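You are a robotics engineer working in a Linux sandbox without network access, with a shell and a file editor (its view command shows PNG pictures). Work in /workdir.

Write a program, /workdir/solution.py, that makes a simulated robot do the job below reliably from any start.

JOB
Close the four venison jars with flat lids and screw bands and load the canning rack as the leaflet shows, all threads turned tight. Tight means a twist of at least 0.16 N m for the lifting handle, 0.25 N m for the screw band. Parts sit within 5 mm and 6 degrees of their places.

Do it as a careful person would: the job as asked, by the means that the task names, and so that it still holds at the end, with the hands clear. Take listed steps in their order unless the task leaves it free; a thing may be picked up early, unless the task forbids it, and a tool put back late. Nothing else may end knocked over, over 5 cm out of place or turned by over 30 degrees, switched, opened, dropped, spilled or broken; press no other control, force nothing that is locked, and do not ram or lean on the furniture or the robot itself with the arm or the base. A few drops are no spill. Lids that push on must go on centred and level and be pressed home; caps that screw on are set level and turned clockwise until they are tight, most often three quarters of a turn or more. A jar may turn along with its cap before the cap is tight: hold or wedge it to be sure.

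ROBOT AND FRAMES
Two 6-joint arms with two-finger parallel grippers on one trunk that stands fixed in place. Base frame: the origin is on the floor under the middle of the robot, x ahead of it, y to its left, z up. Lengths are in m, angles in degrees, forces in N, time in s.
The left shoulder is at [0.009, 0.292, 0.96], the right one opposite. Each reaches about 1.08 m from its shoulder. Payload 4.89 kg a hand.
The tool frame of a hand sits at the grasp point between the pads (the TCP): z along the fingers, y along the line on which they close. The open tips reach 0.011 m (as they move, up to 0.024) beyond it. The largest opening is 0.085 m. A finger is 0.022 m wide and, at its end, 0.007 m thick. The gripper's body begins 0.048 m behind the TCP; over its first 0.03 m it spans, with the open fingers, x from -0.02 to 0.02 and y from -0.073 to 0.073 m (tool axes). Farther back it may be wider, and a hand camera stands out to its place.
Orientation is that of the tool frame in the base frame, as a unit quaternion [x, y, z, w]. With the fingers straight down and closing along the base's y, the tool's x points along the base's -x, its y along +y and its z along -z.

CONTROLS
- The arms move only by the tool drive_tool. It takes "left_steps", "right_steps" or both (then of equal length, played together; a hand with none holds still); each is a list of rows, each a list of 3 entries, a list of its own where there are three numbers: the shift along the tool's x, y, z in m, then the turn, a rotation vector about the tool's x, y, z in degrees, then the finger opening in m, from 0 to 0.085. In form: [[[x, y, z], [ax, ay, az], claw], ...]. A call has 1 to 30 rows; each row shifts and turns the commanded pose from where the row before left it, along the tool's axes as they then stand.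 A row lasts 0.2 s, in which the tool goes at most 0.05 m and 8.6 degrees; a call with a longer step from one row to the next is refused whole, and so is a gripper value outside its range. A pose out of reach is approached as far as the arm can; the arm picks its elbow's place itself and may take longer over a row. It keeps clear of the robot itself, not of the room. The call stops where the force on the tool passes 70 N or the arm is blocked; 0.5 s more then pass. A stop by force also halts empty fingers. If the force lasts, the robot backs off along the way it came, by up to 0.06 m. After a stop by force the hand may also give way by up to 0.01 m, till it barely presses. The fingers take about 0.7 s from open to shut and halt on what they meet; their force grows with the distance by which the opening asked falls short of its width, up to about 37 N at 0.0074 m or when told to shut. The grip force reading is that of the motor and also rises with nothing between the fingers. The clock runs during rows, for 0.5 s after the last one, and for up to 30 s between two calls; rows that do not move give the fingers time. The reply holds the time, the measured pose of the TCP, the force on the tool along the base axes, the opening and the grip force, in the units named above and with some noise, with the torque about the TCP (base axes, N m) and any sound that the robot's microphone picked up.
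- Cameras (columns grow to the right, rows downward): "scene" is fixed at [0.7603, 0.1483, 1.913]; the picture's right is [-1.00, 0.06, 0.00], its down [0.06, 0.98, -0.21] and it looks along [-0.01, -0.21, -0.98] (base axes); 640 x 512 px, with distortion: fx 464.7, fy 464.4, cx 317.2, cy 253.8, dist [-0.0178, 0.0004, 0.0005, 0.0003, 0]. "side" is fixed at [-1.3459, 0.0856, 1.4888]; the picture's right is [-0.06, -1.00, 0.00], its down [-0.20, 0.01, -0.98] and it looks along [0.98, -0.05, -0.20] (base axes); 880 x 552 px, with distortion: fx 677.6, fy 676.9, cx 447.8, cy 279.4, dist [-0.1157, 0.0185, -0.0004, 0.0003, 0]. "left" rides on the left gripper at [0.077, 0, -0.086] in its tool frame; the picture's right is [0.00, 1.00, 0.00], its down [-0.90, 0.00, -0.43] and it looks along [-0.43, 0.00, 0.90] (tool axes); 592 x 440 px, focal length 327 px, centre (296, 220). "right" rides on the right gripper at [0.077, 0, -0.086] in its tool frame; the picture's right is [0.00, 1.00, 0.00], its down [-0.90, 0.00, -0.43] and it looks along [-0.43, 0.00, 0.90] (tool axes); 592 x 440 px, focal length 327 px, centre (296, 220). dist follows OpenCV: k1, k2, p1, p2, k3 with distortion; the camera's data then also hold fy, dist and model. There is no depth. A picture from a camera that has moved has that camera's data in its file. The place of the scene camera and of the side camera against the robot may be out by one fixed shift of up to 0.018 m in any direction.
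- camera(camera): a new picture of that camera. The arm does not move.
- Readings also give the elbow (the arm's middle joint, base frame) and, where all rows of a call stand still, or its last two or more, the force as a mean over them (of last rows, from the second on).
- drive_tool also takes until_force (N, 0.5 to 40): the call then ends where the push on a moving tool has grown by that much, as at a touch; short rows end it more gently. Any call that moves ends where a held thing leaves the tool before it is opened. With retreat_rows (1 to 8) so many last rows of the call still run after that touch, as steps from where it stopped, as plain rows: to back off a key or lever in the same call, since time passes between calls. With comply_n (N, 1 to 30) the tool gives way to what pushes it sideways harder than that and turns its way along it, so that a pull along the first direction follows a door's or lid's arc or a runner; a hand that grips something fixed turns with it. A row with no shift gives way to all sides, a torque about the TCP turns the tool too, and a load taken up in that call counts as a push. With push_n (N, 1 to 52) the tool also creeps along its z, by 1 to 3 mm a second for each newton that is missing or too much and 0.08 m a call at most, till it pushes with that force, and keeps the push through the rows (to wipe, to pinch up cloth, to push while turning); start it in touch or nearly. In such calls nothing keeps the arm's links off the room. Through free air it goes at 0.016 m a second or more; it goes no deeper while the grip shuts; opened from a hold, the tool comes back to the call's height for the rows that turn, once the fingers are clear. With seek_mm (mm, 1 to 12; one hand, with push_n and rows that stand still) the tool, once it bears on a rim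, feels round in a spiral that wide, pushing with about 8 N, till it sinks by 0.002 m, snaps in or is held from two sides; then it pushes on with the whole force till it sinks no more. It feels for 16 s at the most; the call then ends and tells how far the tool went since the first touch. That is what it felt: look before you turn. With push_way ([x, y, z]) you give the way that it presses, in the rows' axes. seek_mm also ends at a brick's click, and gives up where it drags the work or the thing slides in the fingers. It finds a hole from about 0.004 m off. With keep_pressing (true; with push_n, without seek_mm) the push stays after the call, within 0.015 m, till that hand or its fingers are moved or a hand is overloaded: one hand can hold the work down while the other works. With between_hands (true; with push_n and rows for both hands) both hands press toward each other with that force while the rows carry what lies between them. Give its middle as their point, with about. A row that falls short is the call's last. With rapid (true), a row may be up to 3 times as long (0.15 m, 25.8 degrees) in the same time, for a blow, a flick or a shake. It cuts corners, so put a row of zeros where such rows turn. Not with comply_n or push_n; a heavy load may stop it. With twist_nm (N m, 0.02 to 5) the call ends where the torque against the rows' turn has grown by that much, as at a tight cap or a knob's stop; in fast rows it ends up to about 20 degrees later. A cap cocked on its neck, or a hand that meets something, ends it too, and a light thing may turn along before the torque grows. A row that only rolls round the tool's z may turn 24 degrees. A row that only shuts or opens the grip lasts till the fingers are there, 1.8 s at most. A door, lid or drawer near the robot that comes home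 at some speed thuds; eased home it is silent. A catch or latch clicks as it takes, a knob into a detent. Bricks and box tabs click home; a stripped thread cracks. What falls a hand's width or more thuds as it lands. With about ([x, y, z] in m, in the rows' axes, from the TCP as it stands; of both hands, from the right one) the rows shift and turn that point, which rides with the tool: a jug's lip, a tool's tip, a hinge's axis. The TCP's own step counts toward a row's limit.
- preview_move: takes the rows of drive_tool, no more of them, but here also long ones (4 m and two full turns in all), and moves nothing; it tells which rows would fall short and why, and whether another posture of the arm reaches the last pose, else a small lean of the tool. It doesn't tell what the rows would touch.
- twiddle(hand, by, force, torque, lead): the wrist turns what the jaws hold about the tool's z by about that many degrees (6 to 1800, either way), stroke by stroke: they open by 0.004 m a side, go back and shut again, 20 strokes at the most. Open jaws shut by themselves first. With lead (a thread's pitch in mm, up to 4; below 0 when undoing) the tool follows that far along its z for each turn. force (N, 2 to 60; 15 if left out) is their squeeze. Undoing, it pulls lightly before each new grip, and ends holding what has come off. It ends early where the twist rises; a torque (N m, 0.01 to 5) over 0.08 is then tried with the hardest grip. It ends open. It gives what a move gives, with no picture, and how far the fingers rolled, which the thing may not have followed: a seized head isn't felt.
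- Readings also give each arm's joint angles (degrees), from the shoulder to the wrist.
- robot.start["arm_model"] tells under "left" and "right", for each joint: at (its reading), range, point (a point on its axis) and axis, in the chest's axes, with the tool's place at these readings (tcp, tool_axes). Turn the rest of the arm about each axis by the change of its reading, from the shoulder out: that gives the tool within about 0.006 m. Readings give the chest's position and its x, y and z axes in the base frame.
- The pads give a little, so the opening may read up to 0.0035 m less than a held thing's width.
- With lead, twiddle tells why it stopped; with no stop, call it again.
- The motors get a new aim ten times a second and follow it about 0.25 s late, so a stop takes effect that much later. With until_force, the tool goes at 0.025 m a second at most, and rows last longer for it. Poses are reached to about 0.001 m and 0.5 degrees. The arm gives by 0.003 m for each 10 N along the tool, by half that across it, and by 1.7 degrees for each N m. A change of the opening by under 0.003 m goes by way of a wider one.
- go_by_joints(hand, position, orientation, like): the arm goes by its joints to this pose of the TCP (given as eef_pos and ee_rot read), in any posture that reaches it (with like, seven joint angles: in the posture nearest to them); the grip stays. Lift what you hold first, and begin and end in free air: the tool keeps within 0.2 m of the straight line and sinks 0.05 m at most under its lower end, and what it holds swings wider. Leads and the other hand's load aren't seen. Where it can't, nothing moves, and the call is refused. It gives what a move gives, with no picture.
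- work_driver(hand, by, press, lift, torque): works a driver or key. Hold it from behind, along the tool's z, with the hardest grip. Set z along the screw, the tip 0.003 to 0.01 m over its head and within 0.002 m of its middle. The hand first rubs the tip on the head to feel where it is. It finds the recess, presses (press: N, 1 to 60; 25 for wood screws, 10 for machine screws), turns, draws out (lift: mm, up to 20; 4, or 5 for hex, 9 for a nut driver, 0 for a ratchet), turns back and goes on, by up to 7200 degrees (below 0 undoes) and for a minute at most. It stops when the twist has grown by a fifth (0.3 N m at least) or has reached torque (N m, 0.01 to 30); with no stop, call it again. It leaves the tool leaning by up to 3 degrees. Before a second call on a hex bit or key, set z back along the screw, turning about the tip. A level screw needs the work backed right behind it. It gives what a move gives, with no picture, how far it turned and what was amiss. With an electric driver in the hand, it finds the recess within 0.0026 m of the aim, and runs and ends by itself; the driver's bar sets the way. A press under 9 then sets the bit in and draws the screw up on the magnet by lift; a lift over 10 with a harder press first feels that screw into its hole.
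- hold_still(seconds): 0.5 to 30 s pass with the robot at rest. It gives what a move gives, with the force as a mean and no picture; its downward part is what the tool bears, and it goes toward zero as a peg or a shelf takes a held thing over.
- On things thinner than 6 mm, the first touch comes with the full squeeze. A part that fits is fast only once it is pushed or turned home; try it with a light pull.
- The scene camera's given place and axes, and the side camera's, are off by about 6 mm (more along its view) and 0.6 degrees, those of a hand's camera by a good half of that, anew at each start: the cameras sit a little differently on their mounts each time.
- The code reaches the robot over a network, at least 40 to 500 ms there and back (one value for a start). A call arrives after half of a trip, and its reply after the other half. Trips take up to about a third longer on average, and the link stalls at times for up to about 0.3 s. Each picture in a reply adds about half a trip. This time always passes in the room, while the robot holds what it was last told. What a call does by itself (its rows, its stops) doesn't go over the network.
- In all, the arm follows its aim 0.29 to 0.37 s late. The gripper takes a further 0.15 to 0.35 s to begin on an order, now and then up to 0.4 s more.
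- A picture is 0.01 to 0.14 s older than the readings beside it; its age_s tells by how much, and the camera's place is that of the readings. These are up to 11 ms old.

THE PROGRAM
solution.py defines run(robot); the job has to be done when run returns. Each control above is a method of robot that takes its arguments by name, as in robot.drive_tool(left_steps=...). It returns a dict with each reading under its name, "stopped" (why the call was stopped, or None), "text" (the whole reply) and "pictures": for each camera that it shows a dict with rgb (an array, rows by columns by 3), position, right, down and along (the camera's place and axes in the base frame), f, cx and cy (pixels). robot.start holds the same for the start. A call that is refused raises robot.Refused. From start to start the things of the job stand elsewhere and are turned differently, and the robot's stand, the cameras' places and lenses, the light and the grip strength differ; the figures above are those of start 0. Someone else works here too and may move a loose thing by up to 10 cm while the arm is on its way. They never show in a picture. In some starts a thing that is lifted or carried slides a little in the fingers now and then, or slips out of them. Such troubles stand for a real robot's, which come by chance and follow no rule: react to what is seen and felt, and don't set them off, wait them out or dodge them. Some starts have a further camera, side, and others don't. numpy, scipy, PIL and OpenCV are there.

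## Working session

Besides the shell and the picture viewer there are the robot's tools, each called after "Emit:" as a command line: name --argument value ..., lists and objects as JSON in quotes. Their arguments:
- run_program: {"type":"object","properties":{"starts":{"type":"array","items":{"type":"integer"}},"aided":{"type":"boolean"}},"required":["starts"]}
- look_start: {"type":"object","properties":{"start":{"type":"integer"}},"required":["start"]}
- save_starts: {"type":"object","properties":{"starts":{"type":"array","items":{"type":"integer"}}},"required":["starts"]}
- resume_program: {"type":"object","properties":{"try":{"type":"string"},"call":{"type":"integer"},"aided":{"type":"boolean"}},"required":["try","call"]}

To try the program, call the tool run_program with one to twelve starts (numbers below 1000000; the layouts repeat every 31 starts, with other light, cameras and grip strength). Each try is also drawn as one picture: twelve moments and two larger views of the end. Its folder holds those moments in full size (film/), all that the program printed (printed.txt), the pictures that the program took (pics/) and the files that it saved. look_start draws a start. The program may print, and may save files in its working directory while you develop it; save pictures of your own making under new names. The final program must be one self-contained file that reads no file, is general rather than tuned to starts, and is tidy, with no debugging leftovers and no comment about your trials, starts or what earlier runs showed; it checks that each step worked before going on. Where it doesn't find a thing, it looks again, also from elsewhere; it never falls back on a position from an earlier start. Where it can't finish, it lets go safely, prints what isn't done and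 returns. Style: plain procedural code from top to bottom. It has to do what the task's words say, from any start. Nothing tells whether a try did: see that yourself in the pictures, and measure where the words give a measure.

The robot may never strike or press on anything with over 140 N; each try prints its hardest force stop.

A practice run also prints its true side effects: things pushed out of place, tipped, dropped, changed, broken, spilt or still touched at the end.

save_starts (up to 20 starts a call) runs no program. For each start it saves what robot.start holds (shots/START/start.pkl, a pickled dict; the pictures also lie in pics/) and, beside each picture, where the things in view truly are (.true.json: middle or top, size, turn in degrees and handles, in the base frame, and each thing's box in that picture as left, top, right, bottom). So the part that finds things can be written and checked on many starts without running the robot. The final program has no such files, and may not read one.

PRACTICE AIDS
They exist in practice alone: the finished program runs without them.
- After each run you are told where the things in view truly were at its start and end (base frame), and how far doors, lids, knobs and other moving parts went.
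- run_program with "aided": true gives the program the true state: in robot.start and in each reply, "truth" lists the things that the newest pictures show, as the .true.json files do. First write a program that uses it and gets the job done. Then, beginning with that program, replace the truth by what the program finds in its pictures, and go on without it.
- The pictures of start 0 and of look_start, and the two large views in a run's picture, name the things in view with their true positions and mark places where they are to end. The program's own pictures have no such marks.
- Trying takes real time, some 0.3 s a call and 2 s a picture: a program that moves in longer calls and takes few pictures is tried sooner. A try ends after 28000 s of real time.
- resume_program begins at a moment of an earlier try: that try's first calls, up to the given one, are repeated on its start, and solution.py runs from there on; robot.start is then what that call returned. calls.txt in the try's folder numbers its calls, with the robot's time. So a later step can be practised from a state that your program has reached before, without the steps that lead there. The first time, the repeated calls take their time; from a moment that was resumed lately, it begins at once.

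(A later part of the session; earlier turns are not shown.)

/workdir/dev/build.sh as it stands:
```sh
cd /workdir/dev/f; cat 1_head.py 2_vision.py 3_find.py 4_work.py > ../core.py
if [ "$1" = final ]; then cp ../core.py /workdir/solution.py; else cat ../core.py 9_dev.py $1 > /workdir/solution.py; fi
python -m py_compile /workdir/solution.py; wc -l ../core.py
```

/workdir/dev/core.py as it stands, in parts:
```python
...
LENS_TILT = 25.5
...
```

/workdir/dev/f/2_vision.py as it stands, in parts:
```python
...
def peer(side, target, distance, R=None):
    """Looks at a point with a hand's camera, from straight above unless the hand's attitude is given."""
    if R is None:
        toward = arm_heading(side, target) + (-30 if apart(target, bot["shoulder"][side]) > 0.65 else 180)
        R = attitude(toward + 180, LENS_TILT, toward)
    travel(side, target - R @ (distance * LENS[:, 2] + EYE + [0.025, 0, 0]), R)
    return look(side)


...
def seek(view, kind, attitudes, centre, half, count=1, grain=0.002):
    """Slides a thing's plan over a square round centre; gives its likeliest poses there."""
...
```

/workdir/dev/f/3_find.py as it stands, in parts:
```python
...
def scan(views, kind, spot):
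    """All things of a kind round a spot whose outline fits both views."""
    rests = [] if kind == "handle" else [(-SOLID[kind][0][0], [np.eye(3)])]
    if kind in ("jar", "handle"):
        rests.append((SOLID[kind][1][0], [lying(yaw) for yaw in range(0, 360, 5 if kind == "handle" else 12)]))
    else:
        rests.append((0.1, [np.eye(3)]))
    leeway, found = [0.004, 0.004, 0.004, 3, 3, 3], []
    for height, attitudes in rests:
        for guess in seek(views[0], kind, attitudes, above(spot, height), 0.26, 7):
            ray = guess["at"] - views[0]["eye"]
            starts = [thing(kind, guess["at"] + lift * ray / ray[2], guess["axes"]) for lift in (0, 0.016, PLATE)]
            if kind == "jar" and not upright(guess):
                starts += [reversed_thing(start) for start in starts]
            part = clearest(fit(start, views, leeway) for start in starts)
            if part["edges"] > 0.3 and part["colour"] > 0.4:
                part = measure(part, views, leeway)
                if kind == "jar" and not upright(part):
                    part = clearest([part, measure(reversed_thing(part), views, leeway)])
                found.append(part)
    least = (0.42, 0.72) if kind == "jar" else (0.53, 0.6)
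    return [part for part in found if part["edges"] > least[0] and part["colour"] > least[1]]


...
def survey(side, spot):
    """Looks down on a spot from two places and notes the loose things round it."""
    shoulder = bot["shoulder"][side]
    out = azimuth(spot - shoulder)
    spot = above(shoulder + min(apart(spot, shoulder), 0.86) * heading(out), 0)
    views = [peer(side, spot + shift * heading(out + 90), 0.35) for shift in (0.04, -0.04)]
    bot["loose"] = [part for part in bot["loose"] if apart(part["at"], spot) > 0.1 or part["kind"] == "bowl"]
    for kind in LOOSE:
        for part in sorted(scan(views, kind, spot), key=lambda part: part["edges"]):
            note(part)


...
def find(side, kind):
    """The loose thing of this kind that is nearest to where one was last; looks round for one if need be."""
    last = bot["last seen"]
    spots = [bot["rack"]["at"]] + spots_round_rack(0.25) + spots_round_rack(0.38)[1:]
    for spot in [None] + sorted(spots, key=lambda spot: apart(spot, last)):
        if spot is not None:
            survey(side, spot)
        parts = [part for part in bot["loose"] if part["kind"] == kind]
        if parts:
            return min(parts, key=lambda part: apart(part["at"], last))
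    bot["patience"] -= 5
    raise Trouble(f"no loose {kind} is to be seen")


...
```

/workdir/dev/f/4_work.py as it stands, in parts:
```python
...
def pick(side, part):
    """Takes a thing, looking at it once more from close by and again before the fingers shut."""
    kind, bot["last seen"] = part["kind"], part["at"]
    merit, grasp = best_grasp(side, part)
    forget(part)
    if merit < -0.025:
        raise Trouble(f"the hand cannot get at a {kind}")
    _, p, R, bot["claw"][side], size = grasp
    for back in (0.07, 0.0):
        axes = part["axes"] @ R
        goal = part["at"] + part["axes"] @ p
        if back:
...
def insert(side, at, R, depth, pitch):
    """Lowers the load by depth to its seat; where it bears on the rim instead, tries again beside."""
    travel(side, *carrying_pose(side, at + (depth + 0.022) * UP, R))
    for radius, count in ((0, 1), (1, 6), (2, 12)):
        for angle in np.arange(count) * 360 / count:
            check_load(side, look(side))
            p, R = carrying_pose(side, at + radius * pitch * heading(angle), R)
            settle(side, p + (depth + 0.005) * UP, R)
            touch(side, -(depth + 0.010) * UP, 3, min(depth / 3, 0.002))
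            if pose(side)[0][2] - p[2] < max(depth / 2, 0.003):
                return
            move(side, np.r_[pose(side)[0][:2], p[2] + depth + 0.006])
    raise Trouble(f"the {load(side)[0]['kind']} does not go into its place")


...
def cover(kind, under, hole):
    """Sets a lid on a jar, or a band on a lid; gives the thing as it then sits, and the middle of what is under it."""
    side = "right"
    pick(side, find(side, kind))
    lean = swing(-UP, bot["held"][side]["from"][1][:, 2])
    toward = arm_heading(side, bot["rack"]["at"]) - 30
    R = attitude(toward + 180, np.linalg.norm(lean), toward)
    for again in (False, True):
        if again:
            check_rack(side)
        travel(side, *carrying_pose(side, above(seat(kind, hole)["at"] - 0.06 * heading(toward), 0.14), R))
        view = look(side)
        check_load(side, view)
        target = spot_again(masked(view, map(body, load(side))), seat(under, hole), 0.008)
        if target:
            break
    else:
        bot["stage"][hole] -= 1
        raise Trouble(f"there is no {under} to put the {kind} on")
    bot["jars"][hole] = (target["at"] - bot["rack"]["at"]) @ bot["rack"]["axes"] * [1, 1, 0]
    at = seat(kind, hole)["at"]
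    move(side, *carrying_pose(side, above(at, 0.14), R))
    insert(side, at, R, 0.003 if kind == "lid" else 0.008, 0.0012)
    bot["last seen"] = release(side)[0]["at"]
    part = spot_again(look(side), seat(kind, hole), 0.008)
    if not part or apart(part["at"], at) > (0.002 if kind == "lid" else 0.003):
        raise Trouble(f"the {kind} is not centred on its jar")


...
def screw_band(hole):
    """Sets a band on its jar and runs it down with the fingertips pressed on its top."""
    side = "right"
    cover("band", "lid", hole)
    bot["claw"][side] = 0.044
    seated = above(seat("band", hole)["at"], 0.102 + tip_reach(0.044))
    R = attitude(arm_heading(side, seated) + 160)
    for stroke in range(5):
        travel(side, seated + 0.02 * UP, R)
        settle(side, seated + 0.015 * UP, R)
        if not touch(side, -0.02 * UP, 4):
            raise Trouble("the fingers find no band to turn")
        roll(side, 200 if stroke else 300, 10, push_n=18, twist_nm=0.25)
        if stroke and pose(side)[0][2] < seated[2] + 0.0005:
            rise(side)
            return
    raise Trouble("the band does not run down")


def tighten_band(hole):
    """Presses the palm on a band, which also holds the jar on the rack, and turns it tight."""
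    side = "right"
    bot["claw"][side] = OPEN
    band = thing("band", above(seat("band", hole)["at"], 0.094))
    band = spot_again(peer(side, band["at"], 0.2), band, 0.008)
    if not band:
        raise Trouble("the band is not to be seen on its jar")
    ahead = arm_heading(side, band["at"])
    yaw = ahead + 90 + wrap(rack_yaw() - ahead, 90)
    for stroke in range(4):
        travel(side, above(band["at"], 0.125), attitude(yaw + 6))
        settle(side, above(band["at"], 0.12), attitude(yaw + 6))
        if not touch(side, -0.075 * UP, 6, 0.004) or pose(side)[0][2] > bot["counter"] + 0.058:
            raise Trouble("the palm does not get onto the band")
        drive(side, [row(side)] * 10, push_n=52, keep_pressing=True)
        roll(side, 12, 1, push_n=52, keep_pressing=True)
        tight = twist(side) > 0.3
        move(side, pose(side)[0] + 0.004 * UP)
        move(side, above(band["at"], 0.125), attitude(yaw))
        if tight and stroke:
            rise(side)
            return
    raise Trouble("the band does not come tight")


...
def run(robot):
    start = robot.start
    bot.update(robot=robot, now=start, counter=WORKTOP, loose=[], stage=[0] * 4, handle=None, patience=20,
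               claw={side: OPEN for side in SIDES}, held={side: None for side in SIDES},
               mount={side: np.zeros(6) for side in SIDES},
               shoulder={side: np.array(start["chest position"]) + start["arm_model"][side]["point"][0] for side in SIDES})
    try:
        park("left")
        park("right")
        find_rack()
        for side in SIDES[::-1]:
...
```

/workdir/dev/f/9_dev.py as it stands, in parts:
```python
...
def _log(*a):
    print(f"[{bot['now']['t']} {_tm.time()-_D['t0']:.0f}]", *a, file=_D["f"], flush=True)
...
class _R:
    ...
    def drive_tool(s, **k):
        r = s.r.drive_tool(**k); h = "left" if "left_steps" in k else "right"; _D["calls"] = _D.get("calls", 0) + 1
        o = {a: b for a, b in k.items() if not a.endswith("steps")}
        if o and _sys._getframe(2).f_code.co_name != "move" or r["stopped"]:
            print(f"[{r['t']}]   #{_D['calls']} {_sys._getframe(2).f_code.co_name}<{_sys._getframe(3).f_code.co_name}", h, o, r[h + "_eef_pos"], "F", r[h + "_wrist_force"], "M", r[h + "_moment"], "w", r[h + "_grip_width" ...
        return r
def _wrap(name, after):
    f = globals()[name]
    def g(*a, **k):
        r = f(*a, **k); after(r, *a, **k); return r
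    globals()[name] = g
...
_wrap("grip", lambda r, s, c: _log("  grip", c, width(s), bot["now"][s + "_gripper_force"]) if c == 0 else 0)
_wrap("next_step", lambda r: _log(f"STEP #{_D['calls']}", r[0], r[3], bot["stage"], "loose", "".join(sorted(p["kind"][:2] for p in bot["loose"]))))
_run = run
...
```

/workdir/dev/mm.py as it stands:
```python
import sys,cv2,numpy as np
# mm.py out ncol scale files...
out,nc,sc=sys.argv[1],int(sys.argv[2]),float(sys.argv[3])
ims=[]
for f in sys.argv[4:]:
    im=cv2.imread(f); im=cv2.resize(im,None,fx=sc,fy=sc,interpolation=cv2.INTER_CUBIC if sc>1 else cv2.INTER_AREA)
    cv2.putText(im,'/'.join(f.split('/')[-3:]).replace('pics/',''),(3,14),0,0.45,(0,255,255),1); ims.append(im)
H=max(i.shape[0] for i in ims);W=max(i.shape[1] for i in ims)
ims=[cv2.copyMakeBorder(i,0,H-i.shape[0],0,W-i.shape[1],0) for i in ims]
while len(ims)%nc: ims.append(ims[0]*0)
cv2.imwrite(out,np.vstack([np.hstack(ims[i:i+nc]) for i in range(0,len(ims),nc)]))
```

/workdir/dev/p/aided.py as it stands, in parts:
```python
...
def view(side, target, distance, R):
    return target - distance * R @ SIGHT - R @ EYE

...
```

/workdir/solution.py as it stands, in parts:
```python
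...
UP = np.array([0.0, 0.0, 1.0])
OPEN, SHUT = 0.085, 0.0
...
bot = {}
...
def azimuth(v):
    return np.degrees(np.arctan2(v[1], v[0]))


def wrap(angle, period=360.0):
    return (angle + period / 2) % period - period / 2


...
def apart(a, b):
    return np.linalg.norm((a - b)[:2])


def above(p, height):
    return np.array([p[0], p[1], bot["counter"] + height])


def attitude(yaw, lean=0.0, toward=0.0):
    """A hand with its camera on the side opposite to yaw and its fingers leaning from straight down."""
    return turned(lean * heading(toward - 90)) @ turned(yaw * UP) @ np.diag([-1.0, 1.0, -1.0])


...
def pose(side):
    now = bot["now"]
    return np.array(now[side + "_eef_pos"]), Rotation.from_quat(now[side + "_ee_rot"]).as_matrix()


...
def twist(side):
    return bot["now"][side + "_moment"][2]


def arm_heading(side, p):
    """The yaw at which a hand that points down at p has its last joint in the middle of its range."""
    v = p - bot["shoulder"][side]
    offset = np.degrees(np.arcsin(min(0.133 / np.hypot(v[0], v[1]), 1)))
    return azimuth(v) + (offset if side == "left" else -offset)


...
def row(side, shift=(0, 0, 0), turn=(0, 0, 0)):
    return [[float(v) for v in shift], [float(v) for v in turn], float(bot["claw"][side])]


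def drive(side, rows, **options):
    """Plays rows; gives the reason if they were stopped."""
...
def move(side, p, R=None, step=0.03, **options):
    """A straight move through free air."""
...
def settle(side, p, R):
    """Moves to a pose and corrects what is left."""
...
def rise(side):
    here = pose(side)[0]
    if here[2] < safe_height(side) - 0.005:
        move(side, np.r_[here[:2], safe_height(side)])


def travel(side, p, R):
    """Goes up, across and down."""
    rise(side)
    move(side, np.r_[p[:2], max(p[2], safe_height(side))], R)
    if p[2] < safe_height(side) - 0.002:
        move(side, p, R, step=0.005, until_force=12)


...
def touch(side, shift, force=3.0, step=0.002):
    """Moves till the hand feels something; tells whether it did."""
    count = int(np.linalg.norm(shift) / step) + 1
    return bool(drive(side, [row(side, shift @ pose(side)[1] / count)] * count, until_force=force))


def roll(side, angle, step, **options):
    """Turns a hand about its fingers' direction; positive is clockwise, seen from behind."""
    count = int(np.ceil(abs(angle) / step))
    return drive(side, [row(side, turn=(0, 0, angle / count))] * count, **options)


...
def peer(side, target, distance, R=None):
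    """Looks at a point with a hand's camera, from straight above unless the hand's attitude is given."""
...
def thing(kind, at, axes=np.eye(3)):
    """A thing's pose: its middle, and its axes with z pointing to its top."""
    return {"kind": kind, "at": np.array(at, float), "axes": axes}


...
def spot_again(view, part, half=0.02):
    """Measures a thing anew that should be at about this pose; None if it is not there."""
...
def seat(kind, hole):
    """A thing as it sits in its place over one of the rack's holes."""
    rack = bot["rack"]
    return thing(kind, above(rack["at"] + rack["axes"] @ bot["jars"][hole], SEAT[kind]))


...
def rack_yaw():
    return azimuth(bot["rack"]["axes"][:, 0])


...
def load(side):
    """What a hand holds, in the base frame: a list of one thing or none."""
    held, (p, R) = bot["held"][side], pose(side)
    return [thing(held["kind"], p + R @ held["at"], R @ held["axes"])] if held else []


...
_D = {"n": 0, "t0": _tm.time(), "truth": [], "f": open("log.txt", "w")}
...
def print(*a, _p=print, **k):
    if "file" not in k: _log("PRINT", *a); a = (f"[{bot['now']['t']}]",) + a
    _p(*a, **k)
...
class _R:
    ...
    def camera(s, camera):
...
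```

```bash
cd /workdir/dev; cat > mkr.py <<'E'
"""mkr.py state.pkl experiment.py : dev build + embedded state + experiment(robot)"""
import sys,pickle,base64,subprocess
st=pickle.load(open(sys.argv[1],'rb'))['bot']
subprocess.run(['bash','/workdir/dev/build.sh'])
s=open('/workdir/solution.py').read()
s+=f'''
import base64 as _b
_ST={base64.b64encode(pickle.dumps(st))!r}
def run(robot):
    bot.update(_pk.loads(_b.b64decode(_ST))); bot.update(robot=_R(robot), now=robot.start); _D["calls"]=0
    if "left_eef_pos" not in robot.start: bot["now"]=robot.hold_still(seconds=0.5)
    experiment(robot)
'''+open(sys.argv[2]).read()
open('/workdir/solution.py','w').write(s)
E
cat > g/x_tight.py <<'E'
def experiment(robot):
    side="right"
    def rel(at):
        T=robot.camera(camera="right")["truth"]
        g=lambda n:min((t for t in T if t["name"].endswith(n)),key=lambda t:apart(np.array(t["centre"]),at))
        return f'rel {wrap(g("band")["yaw"]-g("jar")["yaw"]):.0f} jar {g("jar")["yaw"]:.0f}'
    for hole,(step,extra) in enumerate(((1,0),(4,0),(1,0.0035),(4,0.0035))):
        bot["claw"][side]=OPEN
        band = thing("band", above(seat("band", hole)["at"], 0.094))
        band = spot_again(peer(side, band["at"], 0.2), band, 0.008)
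        ahead = arm_heading(side, band["at"])
        yaw = ahead + 90 + wrap(rack_yaw() - ahead, 90)
        print("hole",hole,step,extra,rel(band["at"]))
        for tw,way in ((0.3,1),(0.35,1),(0.4,1),(0.46,1),(0.52,1),(0.6,-1)):
            travel(side, above(band["at"], 0.125), attitude(yaw + 6*way))
            settle(side, above(band["at"], 0.12), attitude(yaw + 6*way))
            touch(side, -0.075 * UP, 6, 0.004)
            drive(side, [row(side)] * 10, push_n=52, keep_pressing=True)
            m0=twist(side); y0=azimuth(pose(side)[1][:,0])
            if extra:
                drive(side,[row(side,(0,0,extra/3))]*3)
                f=bot["now"]["right_wrist_force"][2]
                s=roll(side, 12*way, step, twist_nm=tw)
            else:
                f=bot["now"]["right_wrist_force"][2]
                s=roll(side, 12*way, step, push_n=52, keep_pressing=True, twist_nm=tw)
            msg=f" tw {tw*way} f0 {f} m0 {m0} -> F {bot['now']['right_wrist_force']} M {twist(side)} turned {wrap(y0-azimuth(pose(side)[1][:,0])):.1f} {(s or '')[:60]}"
            move(side, pose(side)[0] + 0.006 * UP)
            move(side, above(band["at"], 0.125), attitude(yaw))
            print(msg, rel(band["at"]))
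        rise(side)
E
python mkr.py ../runs/024_start6/v104_right_tightenband.pkl g/x_tight.py
```

```text
1079 ../core.py
```

Emit:
resume_program --try "runs/024_start6" --call 559 --aided true

```text
start 6: the program ran to its end; ended at 1631 s after 354 calls; force stops 0; side effects: none; picture: runs/025_start6/film.png
truly, at the start (base frame, m): canning rack middle [0.679, 0.023, 0.938], turned -43.0 degrees; venison jar middle [0.49, 0.129, 0.96], turned -70.0 degrees; flat lid middle [0.964, -0.092, 0.932], turned -57.0 degrees; venison jar middle [0.581, 0.2, 0.96], turned 37.0 degrees; flat lid middle [1.012, -0.164, 0.932], turned -57.0 degrees; venison jar middle [0.464, 0.326, 0.96], turned 93.0 degrees; flat lid middle [0.891, -0.14, 0.932], turned -57.0 degrees; venison jar middle [0.646, 0.347, 0.96], turned -179.0 degrees; flat lid middle [0.938, -0.212, 0.932], turned -57.0 degrees; lifting handle middle [0.751, 0.171, 0.923], turned 43.0 degrees; screw band middle [0.738, -0.158, 0.922], turned -64.0 degrees; screw band middle [0.807, -0.242, 0.922], turned -32.0 degrees; screw band middle [0.884, -0.313, 0.922], turned -26.0 degrees; screw band middle [0.81, -0.069, 0.922], turned -37.0 degrees
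truly, at the end (base frame, m): canning rack middle [0.68, 0.023, 0.938], turned -44.0 degrees; venison jar middle [0.682, -0.043, 0.966], turned -117.0 degrees; flat lid middle [0.682, -0.042, 1.011], turned -122.0 degrees; venison jar middle [0.745, 0.026, 0.966], turned -6.0 degrees; flat lid middle [0.617, 0.022, 1.011], turned -102.0 degrees; venison jar middle [0.617, 0.022, 0.966], turned 41.0 degrees; flat lid middle [0.745, 0.026, 1.011], turned -96.0 degrees; venison jar middle [0.679, 0.089, 0.966], turned 127.0 degrees; flat lid middle [0.679, 0.089, 1.011], turned -89.0 degrees; lifting handle middle [0.751, 0.171, 0.923], turned 43.0 degrees; screw band middle [0.745, 0.026, 1.008], turned 176.0 degrees; screw band middle [0.682, -0.043, 1.008], turned -170.0 degrees; screw band middle [0.679, 0.089, 1.008], turned -147.0 degrees; screw band middle [0.617, 0.022, 1.008], turned 64.0 degrees; steel mixing bowl middle [0.898, 0.262, 0.976], turned -45.0 degrees; kitchen scale tare button middle [0.487, 0.664, 0.933], slid to -0.0 (shut 0.0, open 0.002)
truly, parts that move: kitchen scale tare button slides from 0 (shut) to 2 (open) mm: -0 at the start, -0 to -0 on the way, -0 at the end
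9, -0.9, 52.0] M 0.38 turned 11.7  rel -178 jar -4
[1185.2]  tw 0.52 f0 51.6 m0 -0.02 -> F [-0.7, -0.1, 53.7] M 0.24 turned 11.2  rel -178 jar -15
[1208.9]  tw -0.6 f0 50.8 m0 0.01 -> F [0.4, -1.4, 52.5] M -0.3 turned -11.3  rel -178 jar -6
[1213.7] hole 1 4 0 rel -55 jar -89
[1236.0]  tw 0.3 f0 53.6 m0 0.06 -> F [-1.7, -1.9, 5.5] M 0.02 turned 1.8 stopped in row 3 (right hand): the torque grew by the amount rel -57 jar -91
[1255.0]  tw 0.35 f0 51.9 m0 0.03 -> F [0.2, -0.6, 52.5] M 0.31 turned 11.3  rel -57 jar -103
[1275.8]  tw 0.4 f0 50.8 m0 0.0 -> F [-1.9, -2.5, 5.9] M 0.03 turned 3.4 stopped in row 3 (right hand): the torque grew by the amount rel -57 jar -104
[1297.3]  tw 0.46 f0 50.6 m0 -0.01 -> F [-2.6, -2.4, 51.8] M 0.32 turned 11.2  rel -58 jar -112
[1318.5]  tw 0.52 f0 50.7 m0 -0.08 -> F [-2.1, 1.3, 53.7] M 0.31 turned 11.3  rel -58 jar -123
[1339.8]  tw -0.6 f0 50.4 m0 0.01 -> F [-5.3, -0.9, 53.7] M -0.18 turned -11.4  rel -53 jar -117
[1344.8] hole 2 1 0.0035 rel 90 jar 137
[1368.8]  tw 0.3 f0 58.4 m0 -0.03 -> F [-1.9, -2.0, 4.0] M -0.01 turned 0.6 stopped in row 3 (right hand): the torque grew by the amount rel 89 jar 138
[1391.0]  tw 0.35 f0 57.3 m0 -0.02 -> F [-0.1, -0.8, 4.2] M 0.05 turned 1.1 stopped in row 3 (right hand): the torque grew by the amount rel 89 jar 138
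[1414.0]  tw 0.4 f0 57.7 m0 -0.03 -> F [1.6, 0.1, 4.4] M -0.01 turned 2.0 stopped in row 4 (right hand): the torque grew by the amount rel 88 jar 138
[1440.0]  tw 0.46 f0 60.5 m0 -0.04 -> F [2.6, 1.0, 59.6] M 0.4 turned 10.9  rel 86 jar 129
[1466.3]  tw 0.52 f0 60.6 m0 0.01 -> F [1.6, -2.2, 58.2] M 0.3 turned 11.1  rel 85 jar 119
[1489.6]  tw -0.6 f0 58.8 m0 0.03 -> F [-1.9, 1.4, 59.1] M -0.3 turned -11.3  rel 86 jar 127
[1494.6] hole 3 4 0.0035 rel 28 jar 54
[1518.3]  tw 0.3 f0 56.4 m0 -0.01 -> F [-3.1, -0.8, 6.8] M 0.03 turned 1.0 stopped in row 2 (right hand): the torque grew by the amount rel 25 jar 56
[1540.4]  tw 0.35 f0 57.3 m0 -0.05 -> F [-3.4, -1.6, 6.7] M -0.01 turned 0.5 stopped in row 2 (right hand): the torque grew by the amount rel 23 jar 56
[1562.4]  tw 0.4 f0 57.5 m0 -0.01 -> F [-2.7, -0.2, 4.5] M 0.03 turned 1.4 stopped in row 3 (right hand): the torque grew by the amount rel 23 jar 54
[1585.0]  tw 0.46 f0 59.4 m0 -0.04 -> F [-5.3, -2.3, 56.6] M 0.32 turned 11.2  rel 23 jar 43
[1608.1]  tw 0.52 f0 59.3 m0 0.01 -> F [-8.4, -5.0, 59.3] M 0.41 turned 10.8  rel 22 jar 32
[1629.6]  tw -0.6 f0 58.8 m0 0.03 -> F [-7.6, -3.5, 59.1] M -0.35 turned -11.3  rel 23 jar 41
```

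```bash
cd /workdir; head -7 runs/025_start6/printed.txt; cat runs/025_start6/printed.txt | wc -l
```

```text
[1072.3] hole 0 1 0 rel -174 jar 3
[1094.7]  tw 0.3 f0 52.8 m0 -0.05 -> F [-2.7, -2.0, 5.0] M 0.02 turned 0.6 stopped in row 3 (right hand): the torque grew by the amount rel -175 jar 4
[1115.9]  tw 0.35 f0 52.3 m0 0.0 -> F [0.0, -1.2, 5.6] M 0.0 turned 0.7 stopped in row 3 (right hand): the torque grew by the amount rel -176 jar 5
[1137.1]  tw 0.4 f0 51.2 m0 -0.03 -> F [-2.9, -2.2, 7.0] M 0.03 turned 0.6 stopped in row 3 (right hand): the torque grew by the amount rel -177 jar 6
[1161.0]  tw 0.46 f0 51.4 m0 -0.06 -> F [-0.9, -0.9, 52.0] M 0.38 turned 11.7  rel -178 jar -4
[1185.2]  tw 0.52 f0 51.6 m0 -0.02 -> F [-0.7, -0.1, 53.7] M 0.24 turned 11.2  rel -178 jar -15
[1208.9]  tw -0.6 f0 50.8 m0 0.01 -> F [0.4, -1.4, 52.5] M -0.3 turned -11.3  rel -178 jar -6
28
```

```bash
cd /workdir; sed -n 209,256p runs/024_start3/log.txt | grep -v "scan band" | cut -c1-130 | grep -v look; cd runs/024_start3; python ../../dev/mm.py /tmp/a.png 4 0.62 v01[5-9]*.png v02[0-6]*.png
```

```text
[713.6 744] STEP #373 laying a lid 3 [2, 2, 2, 1] loose bababababoha
[717.8 751]   scan jar [0.6208 0.0238 0.9654] az 32 tilt 0.6 e 0.51 c 0.98 err [ 0.8  0.8 -0.6] ttilt 0
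[717.8 755]   scan lid [0.6857 0.0887 1.0109] az 77 tilt 1.6 e 0.74 c 1.00 err [ 0.7 -0.3 -0.1] ttilt 0
[717.8 755]   scan lid [0.7521 0.0209 1.011 ] az 10 tilt 1.8 e 0.72 c 1.00 err [ 0.1 -0.1 -0. ] ttilt 0
[717.8 755]   scan lid [ 0.6855 -0.0423  1.0111] az -65 tilt 1.1 e 0.74 c 1.00 err [-0.5 -0.3  0.1] ttilt 0
[717.8 761]   scan handle [0.7501 0.1687 0.9209] az -47 tilt 88.9 e 0.57 c 1.00 err [-0.9 -2.3 -2.1] ttilt 90
[735.7 780]   scan jar [0.6196 0.0245 0.9667] az 106 tilt 1.2 e 0.45 c 0.88 err [-0.4  1.5  0.7] ttilt 0
[735.7 784]   scan lid [0.6848 0.0887 1.0123] az -52 tilt 1.0 e 0.72 c 1.00 err [-0.2 -0.3  1.3] ttilt 0
[735.7 789]   scan handle [0.7518 0.1705 0.9227] az -47 tilt 90.2 e 0.68 c 1.00 err [ 0.8 -0.5 -0.3] ttilt 90
[756.5 806]   scan lid [0.7518 0.0213 1.0115] az -98 tilt 1.1 e 0.76 c 1.00 err [-0.2  0.3  0.5] ttilt 0
[756.5 806]   scan lid [ 0.6852 -0.0418  1.012 ] az -109 tilt 1.1 e 0.70 c 1.00 err [-0.8  0.2  1. ] ttilt 0
[756.5 806]   scan lid [0.6856 0.0891 1.0116] az 165 tilt 1.1 e 0.73 c 1.00 err [0.6 0.1 0.6] ttilt 0
[773.7 828]   scan jar [0.6195 0.0237 0.9666] az 99 tilt 1.3 e 0.49 c 0.82 err [-0.5  0.7  0.6] ttilt 0
[830.3 897]   scan handle [0.7518 0.17   0.9218] az -47 tilt 90.4 e 0.70 c 1.00 err [ 0.8 -1.  -1.2] ttilt 90
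[845.4 915]   scan lid [ 0.6867 -0.0422  1.0114] az 103 tilt 0.8 e 0.74 c 1.00 err [ 0.7 -0.2  0.4] ttilt 0
[876.4 954]   scan lid [ 1.0306 -0.1632  0.9327] az -19 tilt 0.6 e 0.68 c 1.00 err [ 0.6 -1.2  0.7] ttilt 0
```

View /tmp/a.png

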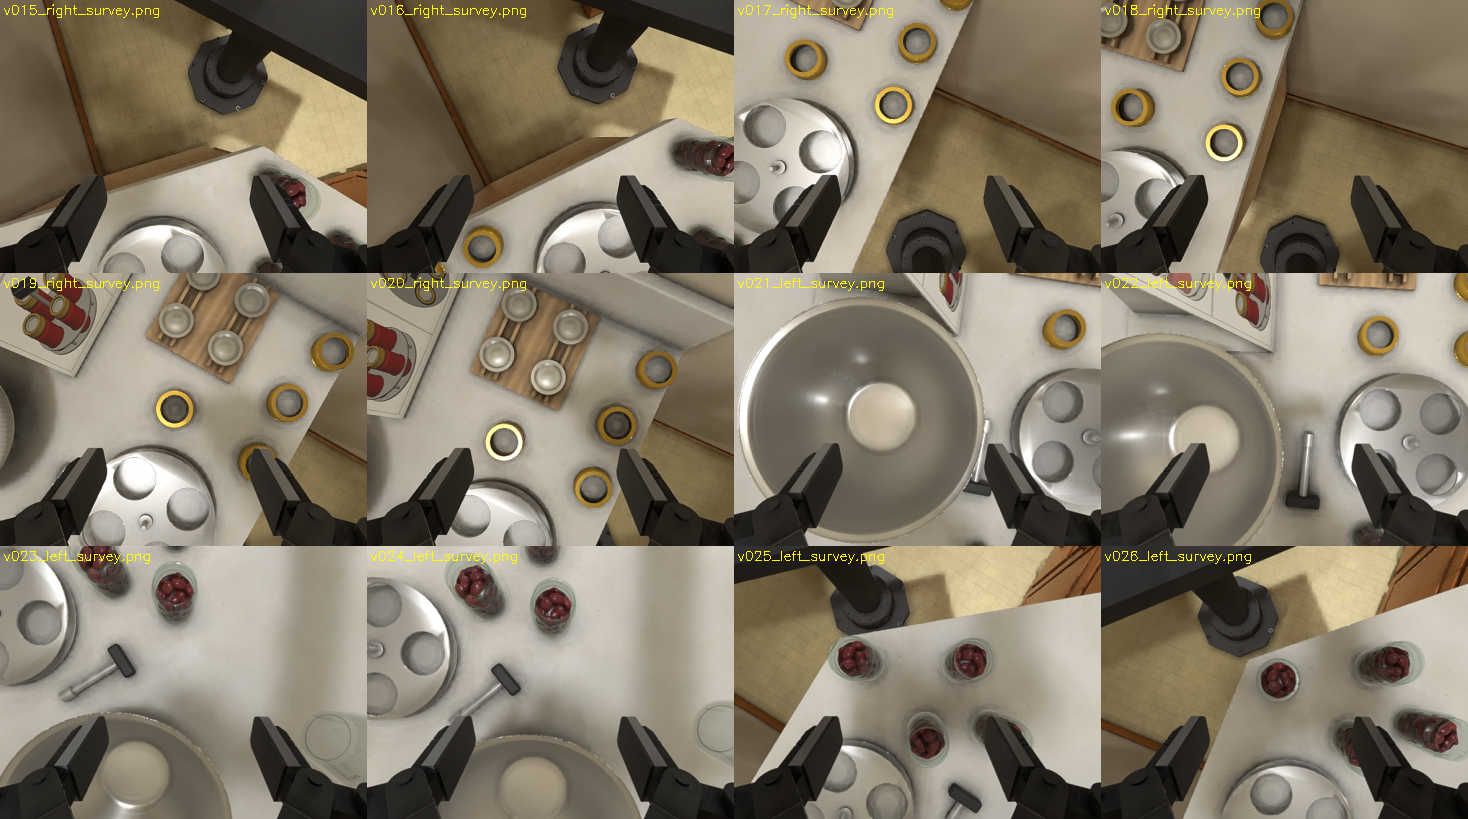

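```bash
cd /workdir; ls shots/3/pics shots/4/pics shots/2/pics | head -40 | tr '\n' ' '; python - <<'E'
import cv2,glob,numpy as np
fs=[f for k in range(0,31) for f in glob.glob(f'/workdir/shots/{k}/pics/*side.png')][:4]
print(fs)
ims=[cv2.resize(cv2.imread(f)[130:400,250:650],None,fx=1.8,fy=1.8) for f in fs]
cv2.imwrite('/tmp/a.png',np.vstack([np.hstack(ims[:2]),np.hstack(ims[2:])]))
E
```

```text
shots/2/pics: 000_left.json 000_left.png 000_left.true.json 000_right.json 000_right.png 000_right.true.json 000_scene.json 000_scene.png 000_scene.true.json 000_side.json 000_side.png 000_side.true.json  shots/3/pics: 000_left.json 000_left.png 000_left.true.json 000_right.json 000_right.png 000_right.true.json 000_scene.json 000_scene.png 000_scene.true.json 000_side.json 000_side.png 000_side.true.json  shots/4/pics: 000_left.json 000_left.png 000_left.true.json 000_right.json 000_right.png 000_right.true.json 000_scene.json 000_scene.png 000_scene.true.json 000_side.json 000_side.png ['/workdir/shots/0/pics/000_side.png', '/workdir/shots/1/pics/000_side.png', '/workdir/shots/2/pics/000_side.png', '/workdir/shots/3/pics/000_side.png']
```

View /tmp/a.png

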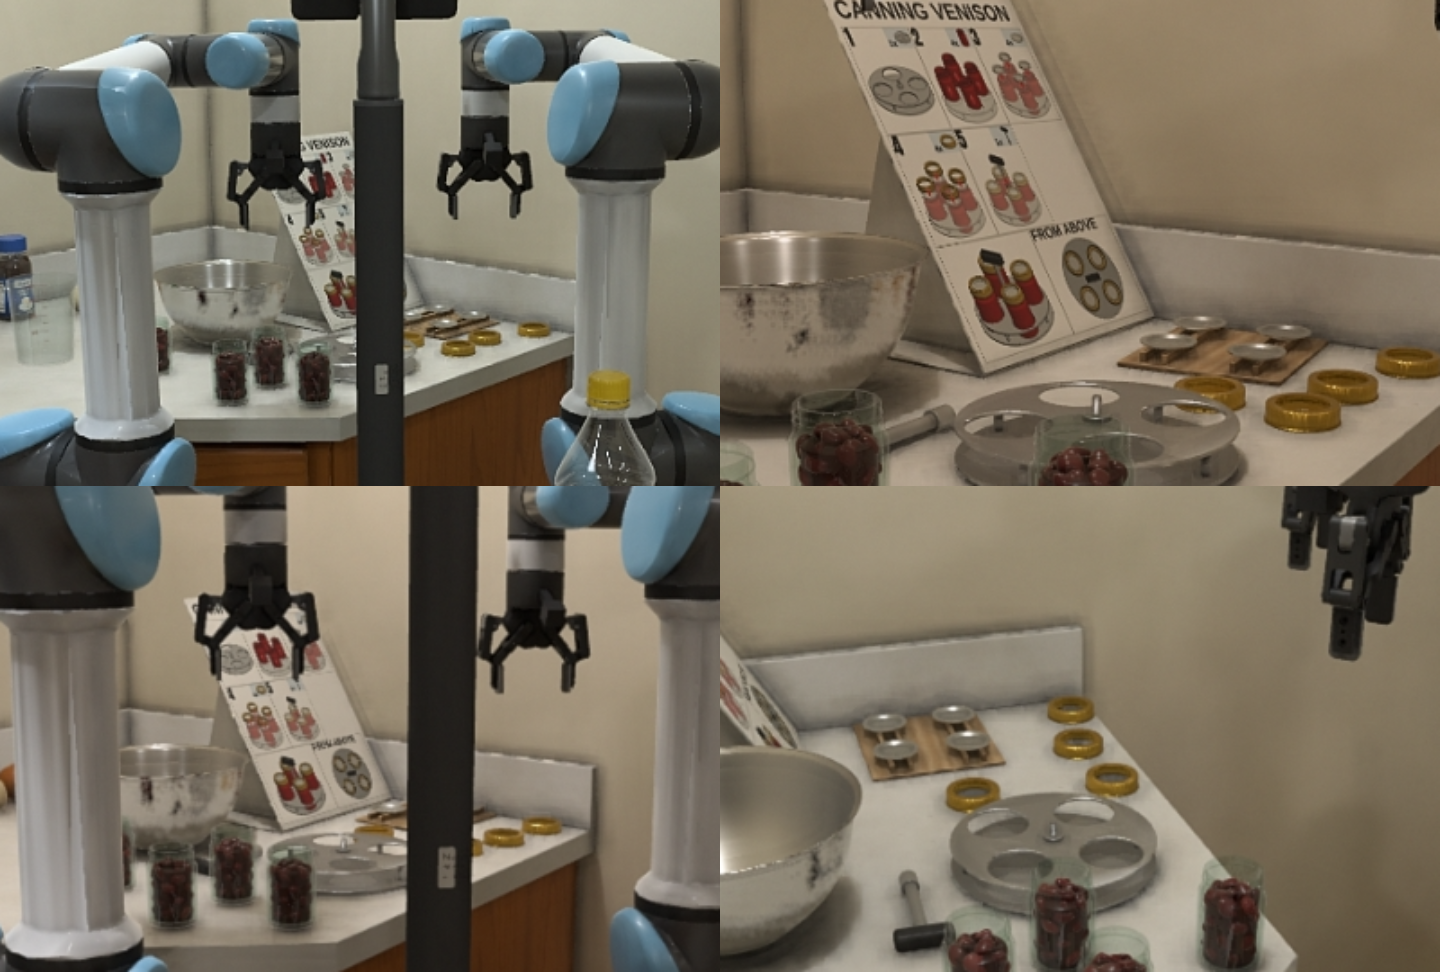

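```bash
cd /workdir/dev/f; cat > ../ed.py <<'E'
def sub(f,a,b):
    f='/workdir/dev/f/'+f
    s=open(f).read(); assert s.count(a)==1,(f,a,s.count(a)); open(f,'w').write(s.replace(a,b))
E
cd ..; python - <<'E'
from ed import sub
sub('2_vision.py','''        toward = arm_heading(side, target) + (-30 if apart(target, bot["shoulder"][side]) > 0.65 else 180)
        R = attitude(toward + 180, LENS_TILT, toward)
''','''        away = apart(target, bot["shoulder"][side])
        toward = arm_heading(side, target) + (-30 if away > 0.65 else 180)
        R = attitude(toward + 180, LENS_TILT + np.interp(away, [0.83, 0.93], [0, 15]), toward)
''')
sub('2_vision.py','''from straight above unless the hand's attitude is given.''','''from above unless the hand's attitude is given.''')
sub('3_find.py','''min(apart(spot, shoulder), 0.86)''','''min(apart(spot, shoulder), 0.93)''')
sub('3_find.py','''        for guess in seek(views[0], kind, attitudes, above(spot, height), 0.26, 7):
            ray = guess["at"] - views[0]["eye"]
''','''        for view, guess in [(view, guess) for view in views for guess in seek(view, kind, attitudes, above(spot, height), 0.26, 6)]:
            if any(apart(guess["at"], part["at"]) < 0.01 and part["edges"] > 0.5 for part in found):
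                continue
            ray = guess["at"] - view["eye"]
''')
sub('3_find.py','''    for spot in [None] + sorted(spots, key=lambda spot: apart(spot, last)):''','''    for spot in [None] + sorted(spots, key=lambda spot: apart(spot, bot["picked"].get(kind, last))):''')
sub('4_work.py','''    kind, bot["last seen"] = part["kind"], part["at"]
''','''    kind = part["kind"]
    bot["last seen"] = bot["picked"][kind] = part["at"]
''')
sub('4_work.py','''loose=[], stage''','''loose=[], picked={}, stage''')
sub('4_work.py','''max(depth / 2, 0.003)''','''max(depth / 2, 0.0045)''')
sub('4_work.py''','''(0.002 if kind == "lid" else 0.003)''','''0.0035''')
sub('4_work.py','''        roll(side, 12, 1, push_n=52, keep_pressing=True)
        tight = twist(side) > 0.3
        move(side, pose(side)[0] + 0.004 * UP)
''','''        drive(side, [row(side, (0, 0, 0.001))] * 3)
        tight = "torque grew" in (roll(side, 12, 1, twist_nm=0.35 if stroke else 0.9) or "")
        move(side, pose(side)[0] + 0.006 * UP)
''')
sub('4_work.py','''    for stroke in range(4):
        travel(side, above(band["at"], 0.125), attitude(yaw + 6))''','''    for stroke in range(5):
        travel(side, above(band["at"], 0.125), attitude(yaw + 6))''')
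sub('9_dev.py','''_wrap("next_step", lambda r: _log(''','''def _st(): _pk.dump({"bot": {k: v for k, v in bot.items() if k not in ("robot", "now")}}, open(f"s{_D['calls']:04d}.pkl", "wb"))
_wrap("next_step", lambda r: _st() or _log(''')
sub('9_dev.py','''        o = {a: b''','''        snd = [l for l in r["text"].split("\\n") if "sound" in l or "hear" in l or "microphone" in l]
        if snd: _log("SOUND", snd)
        o = {a: b''')
E
bash build.sh
```

```text
1083 ../core.py
```

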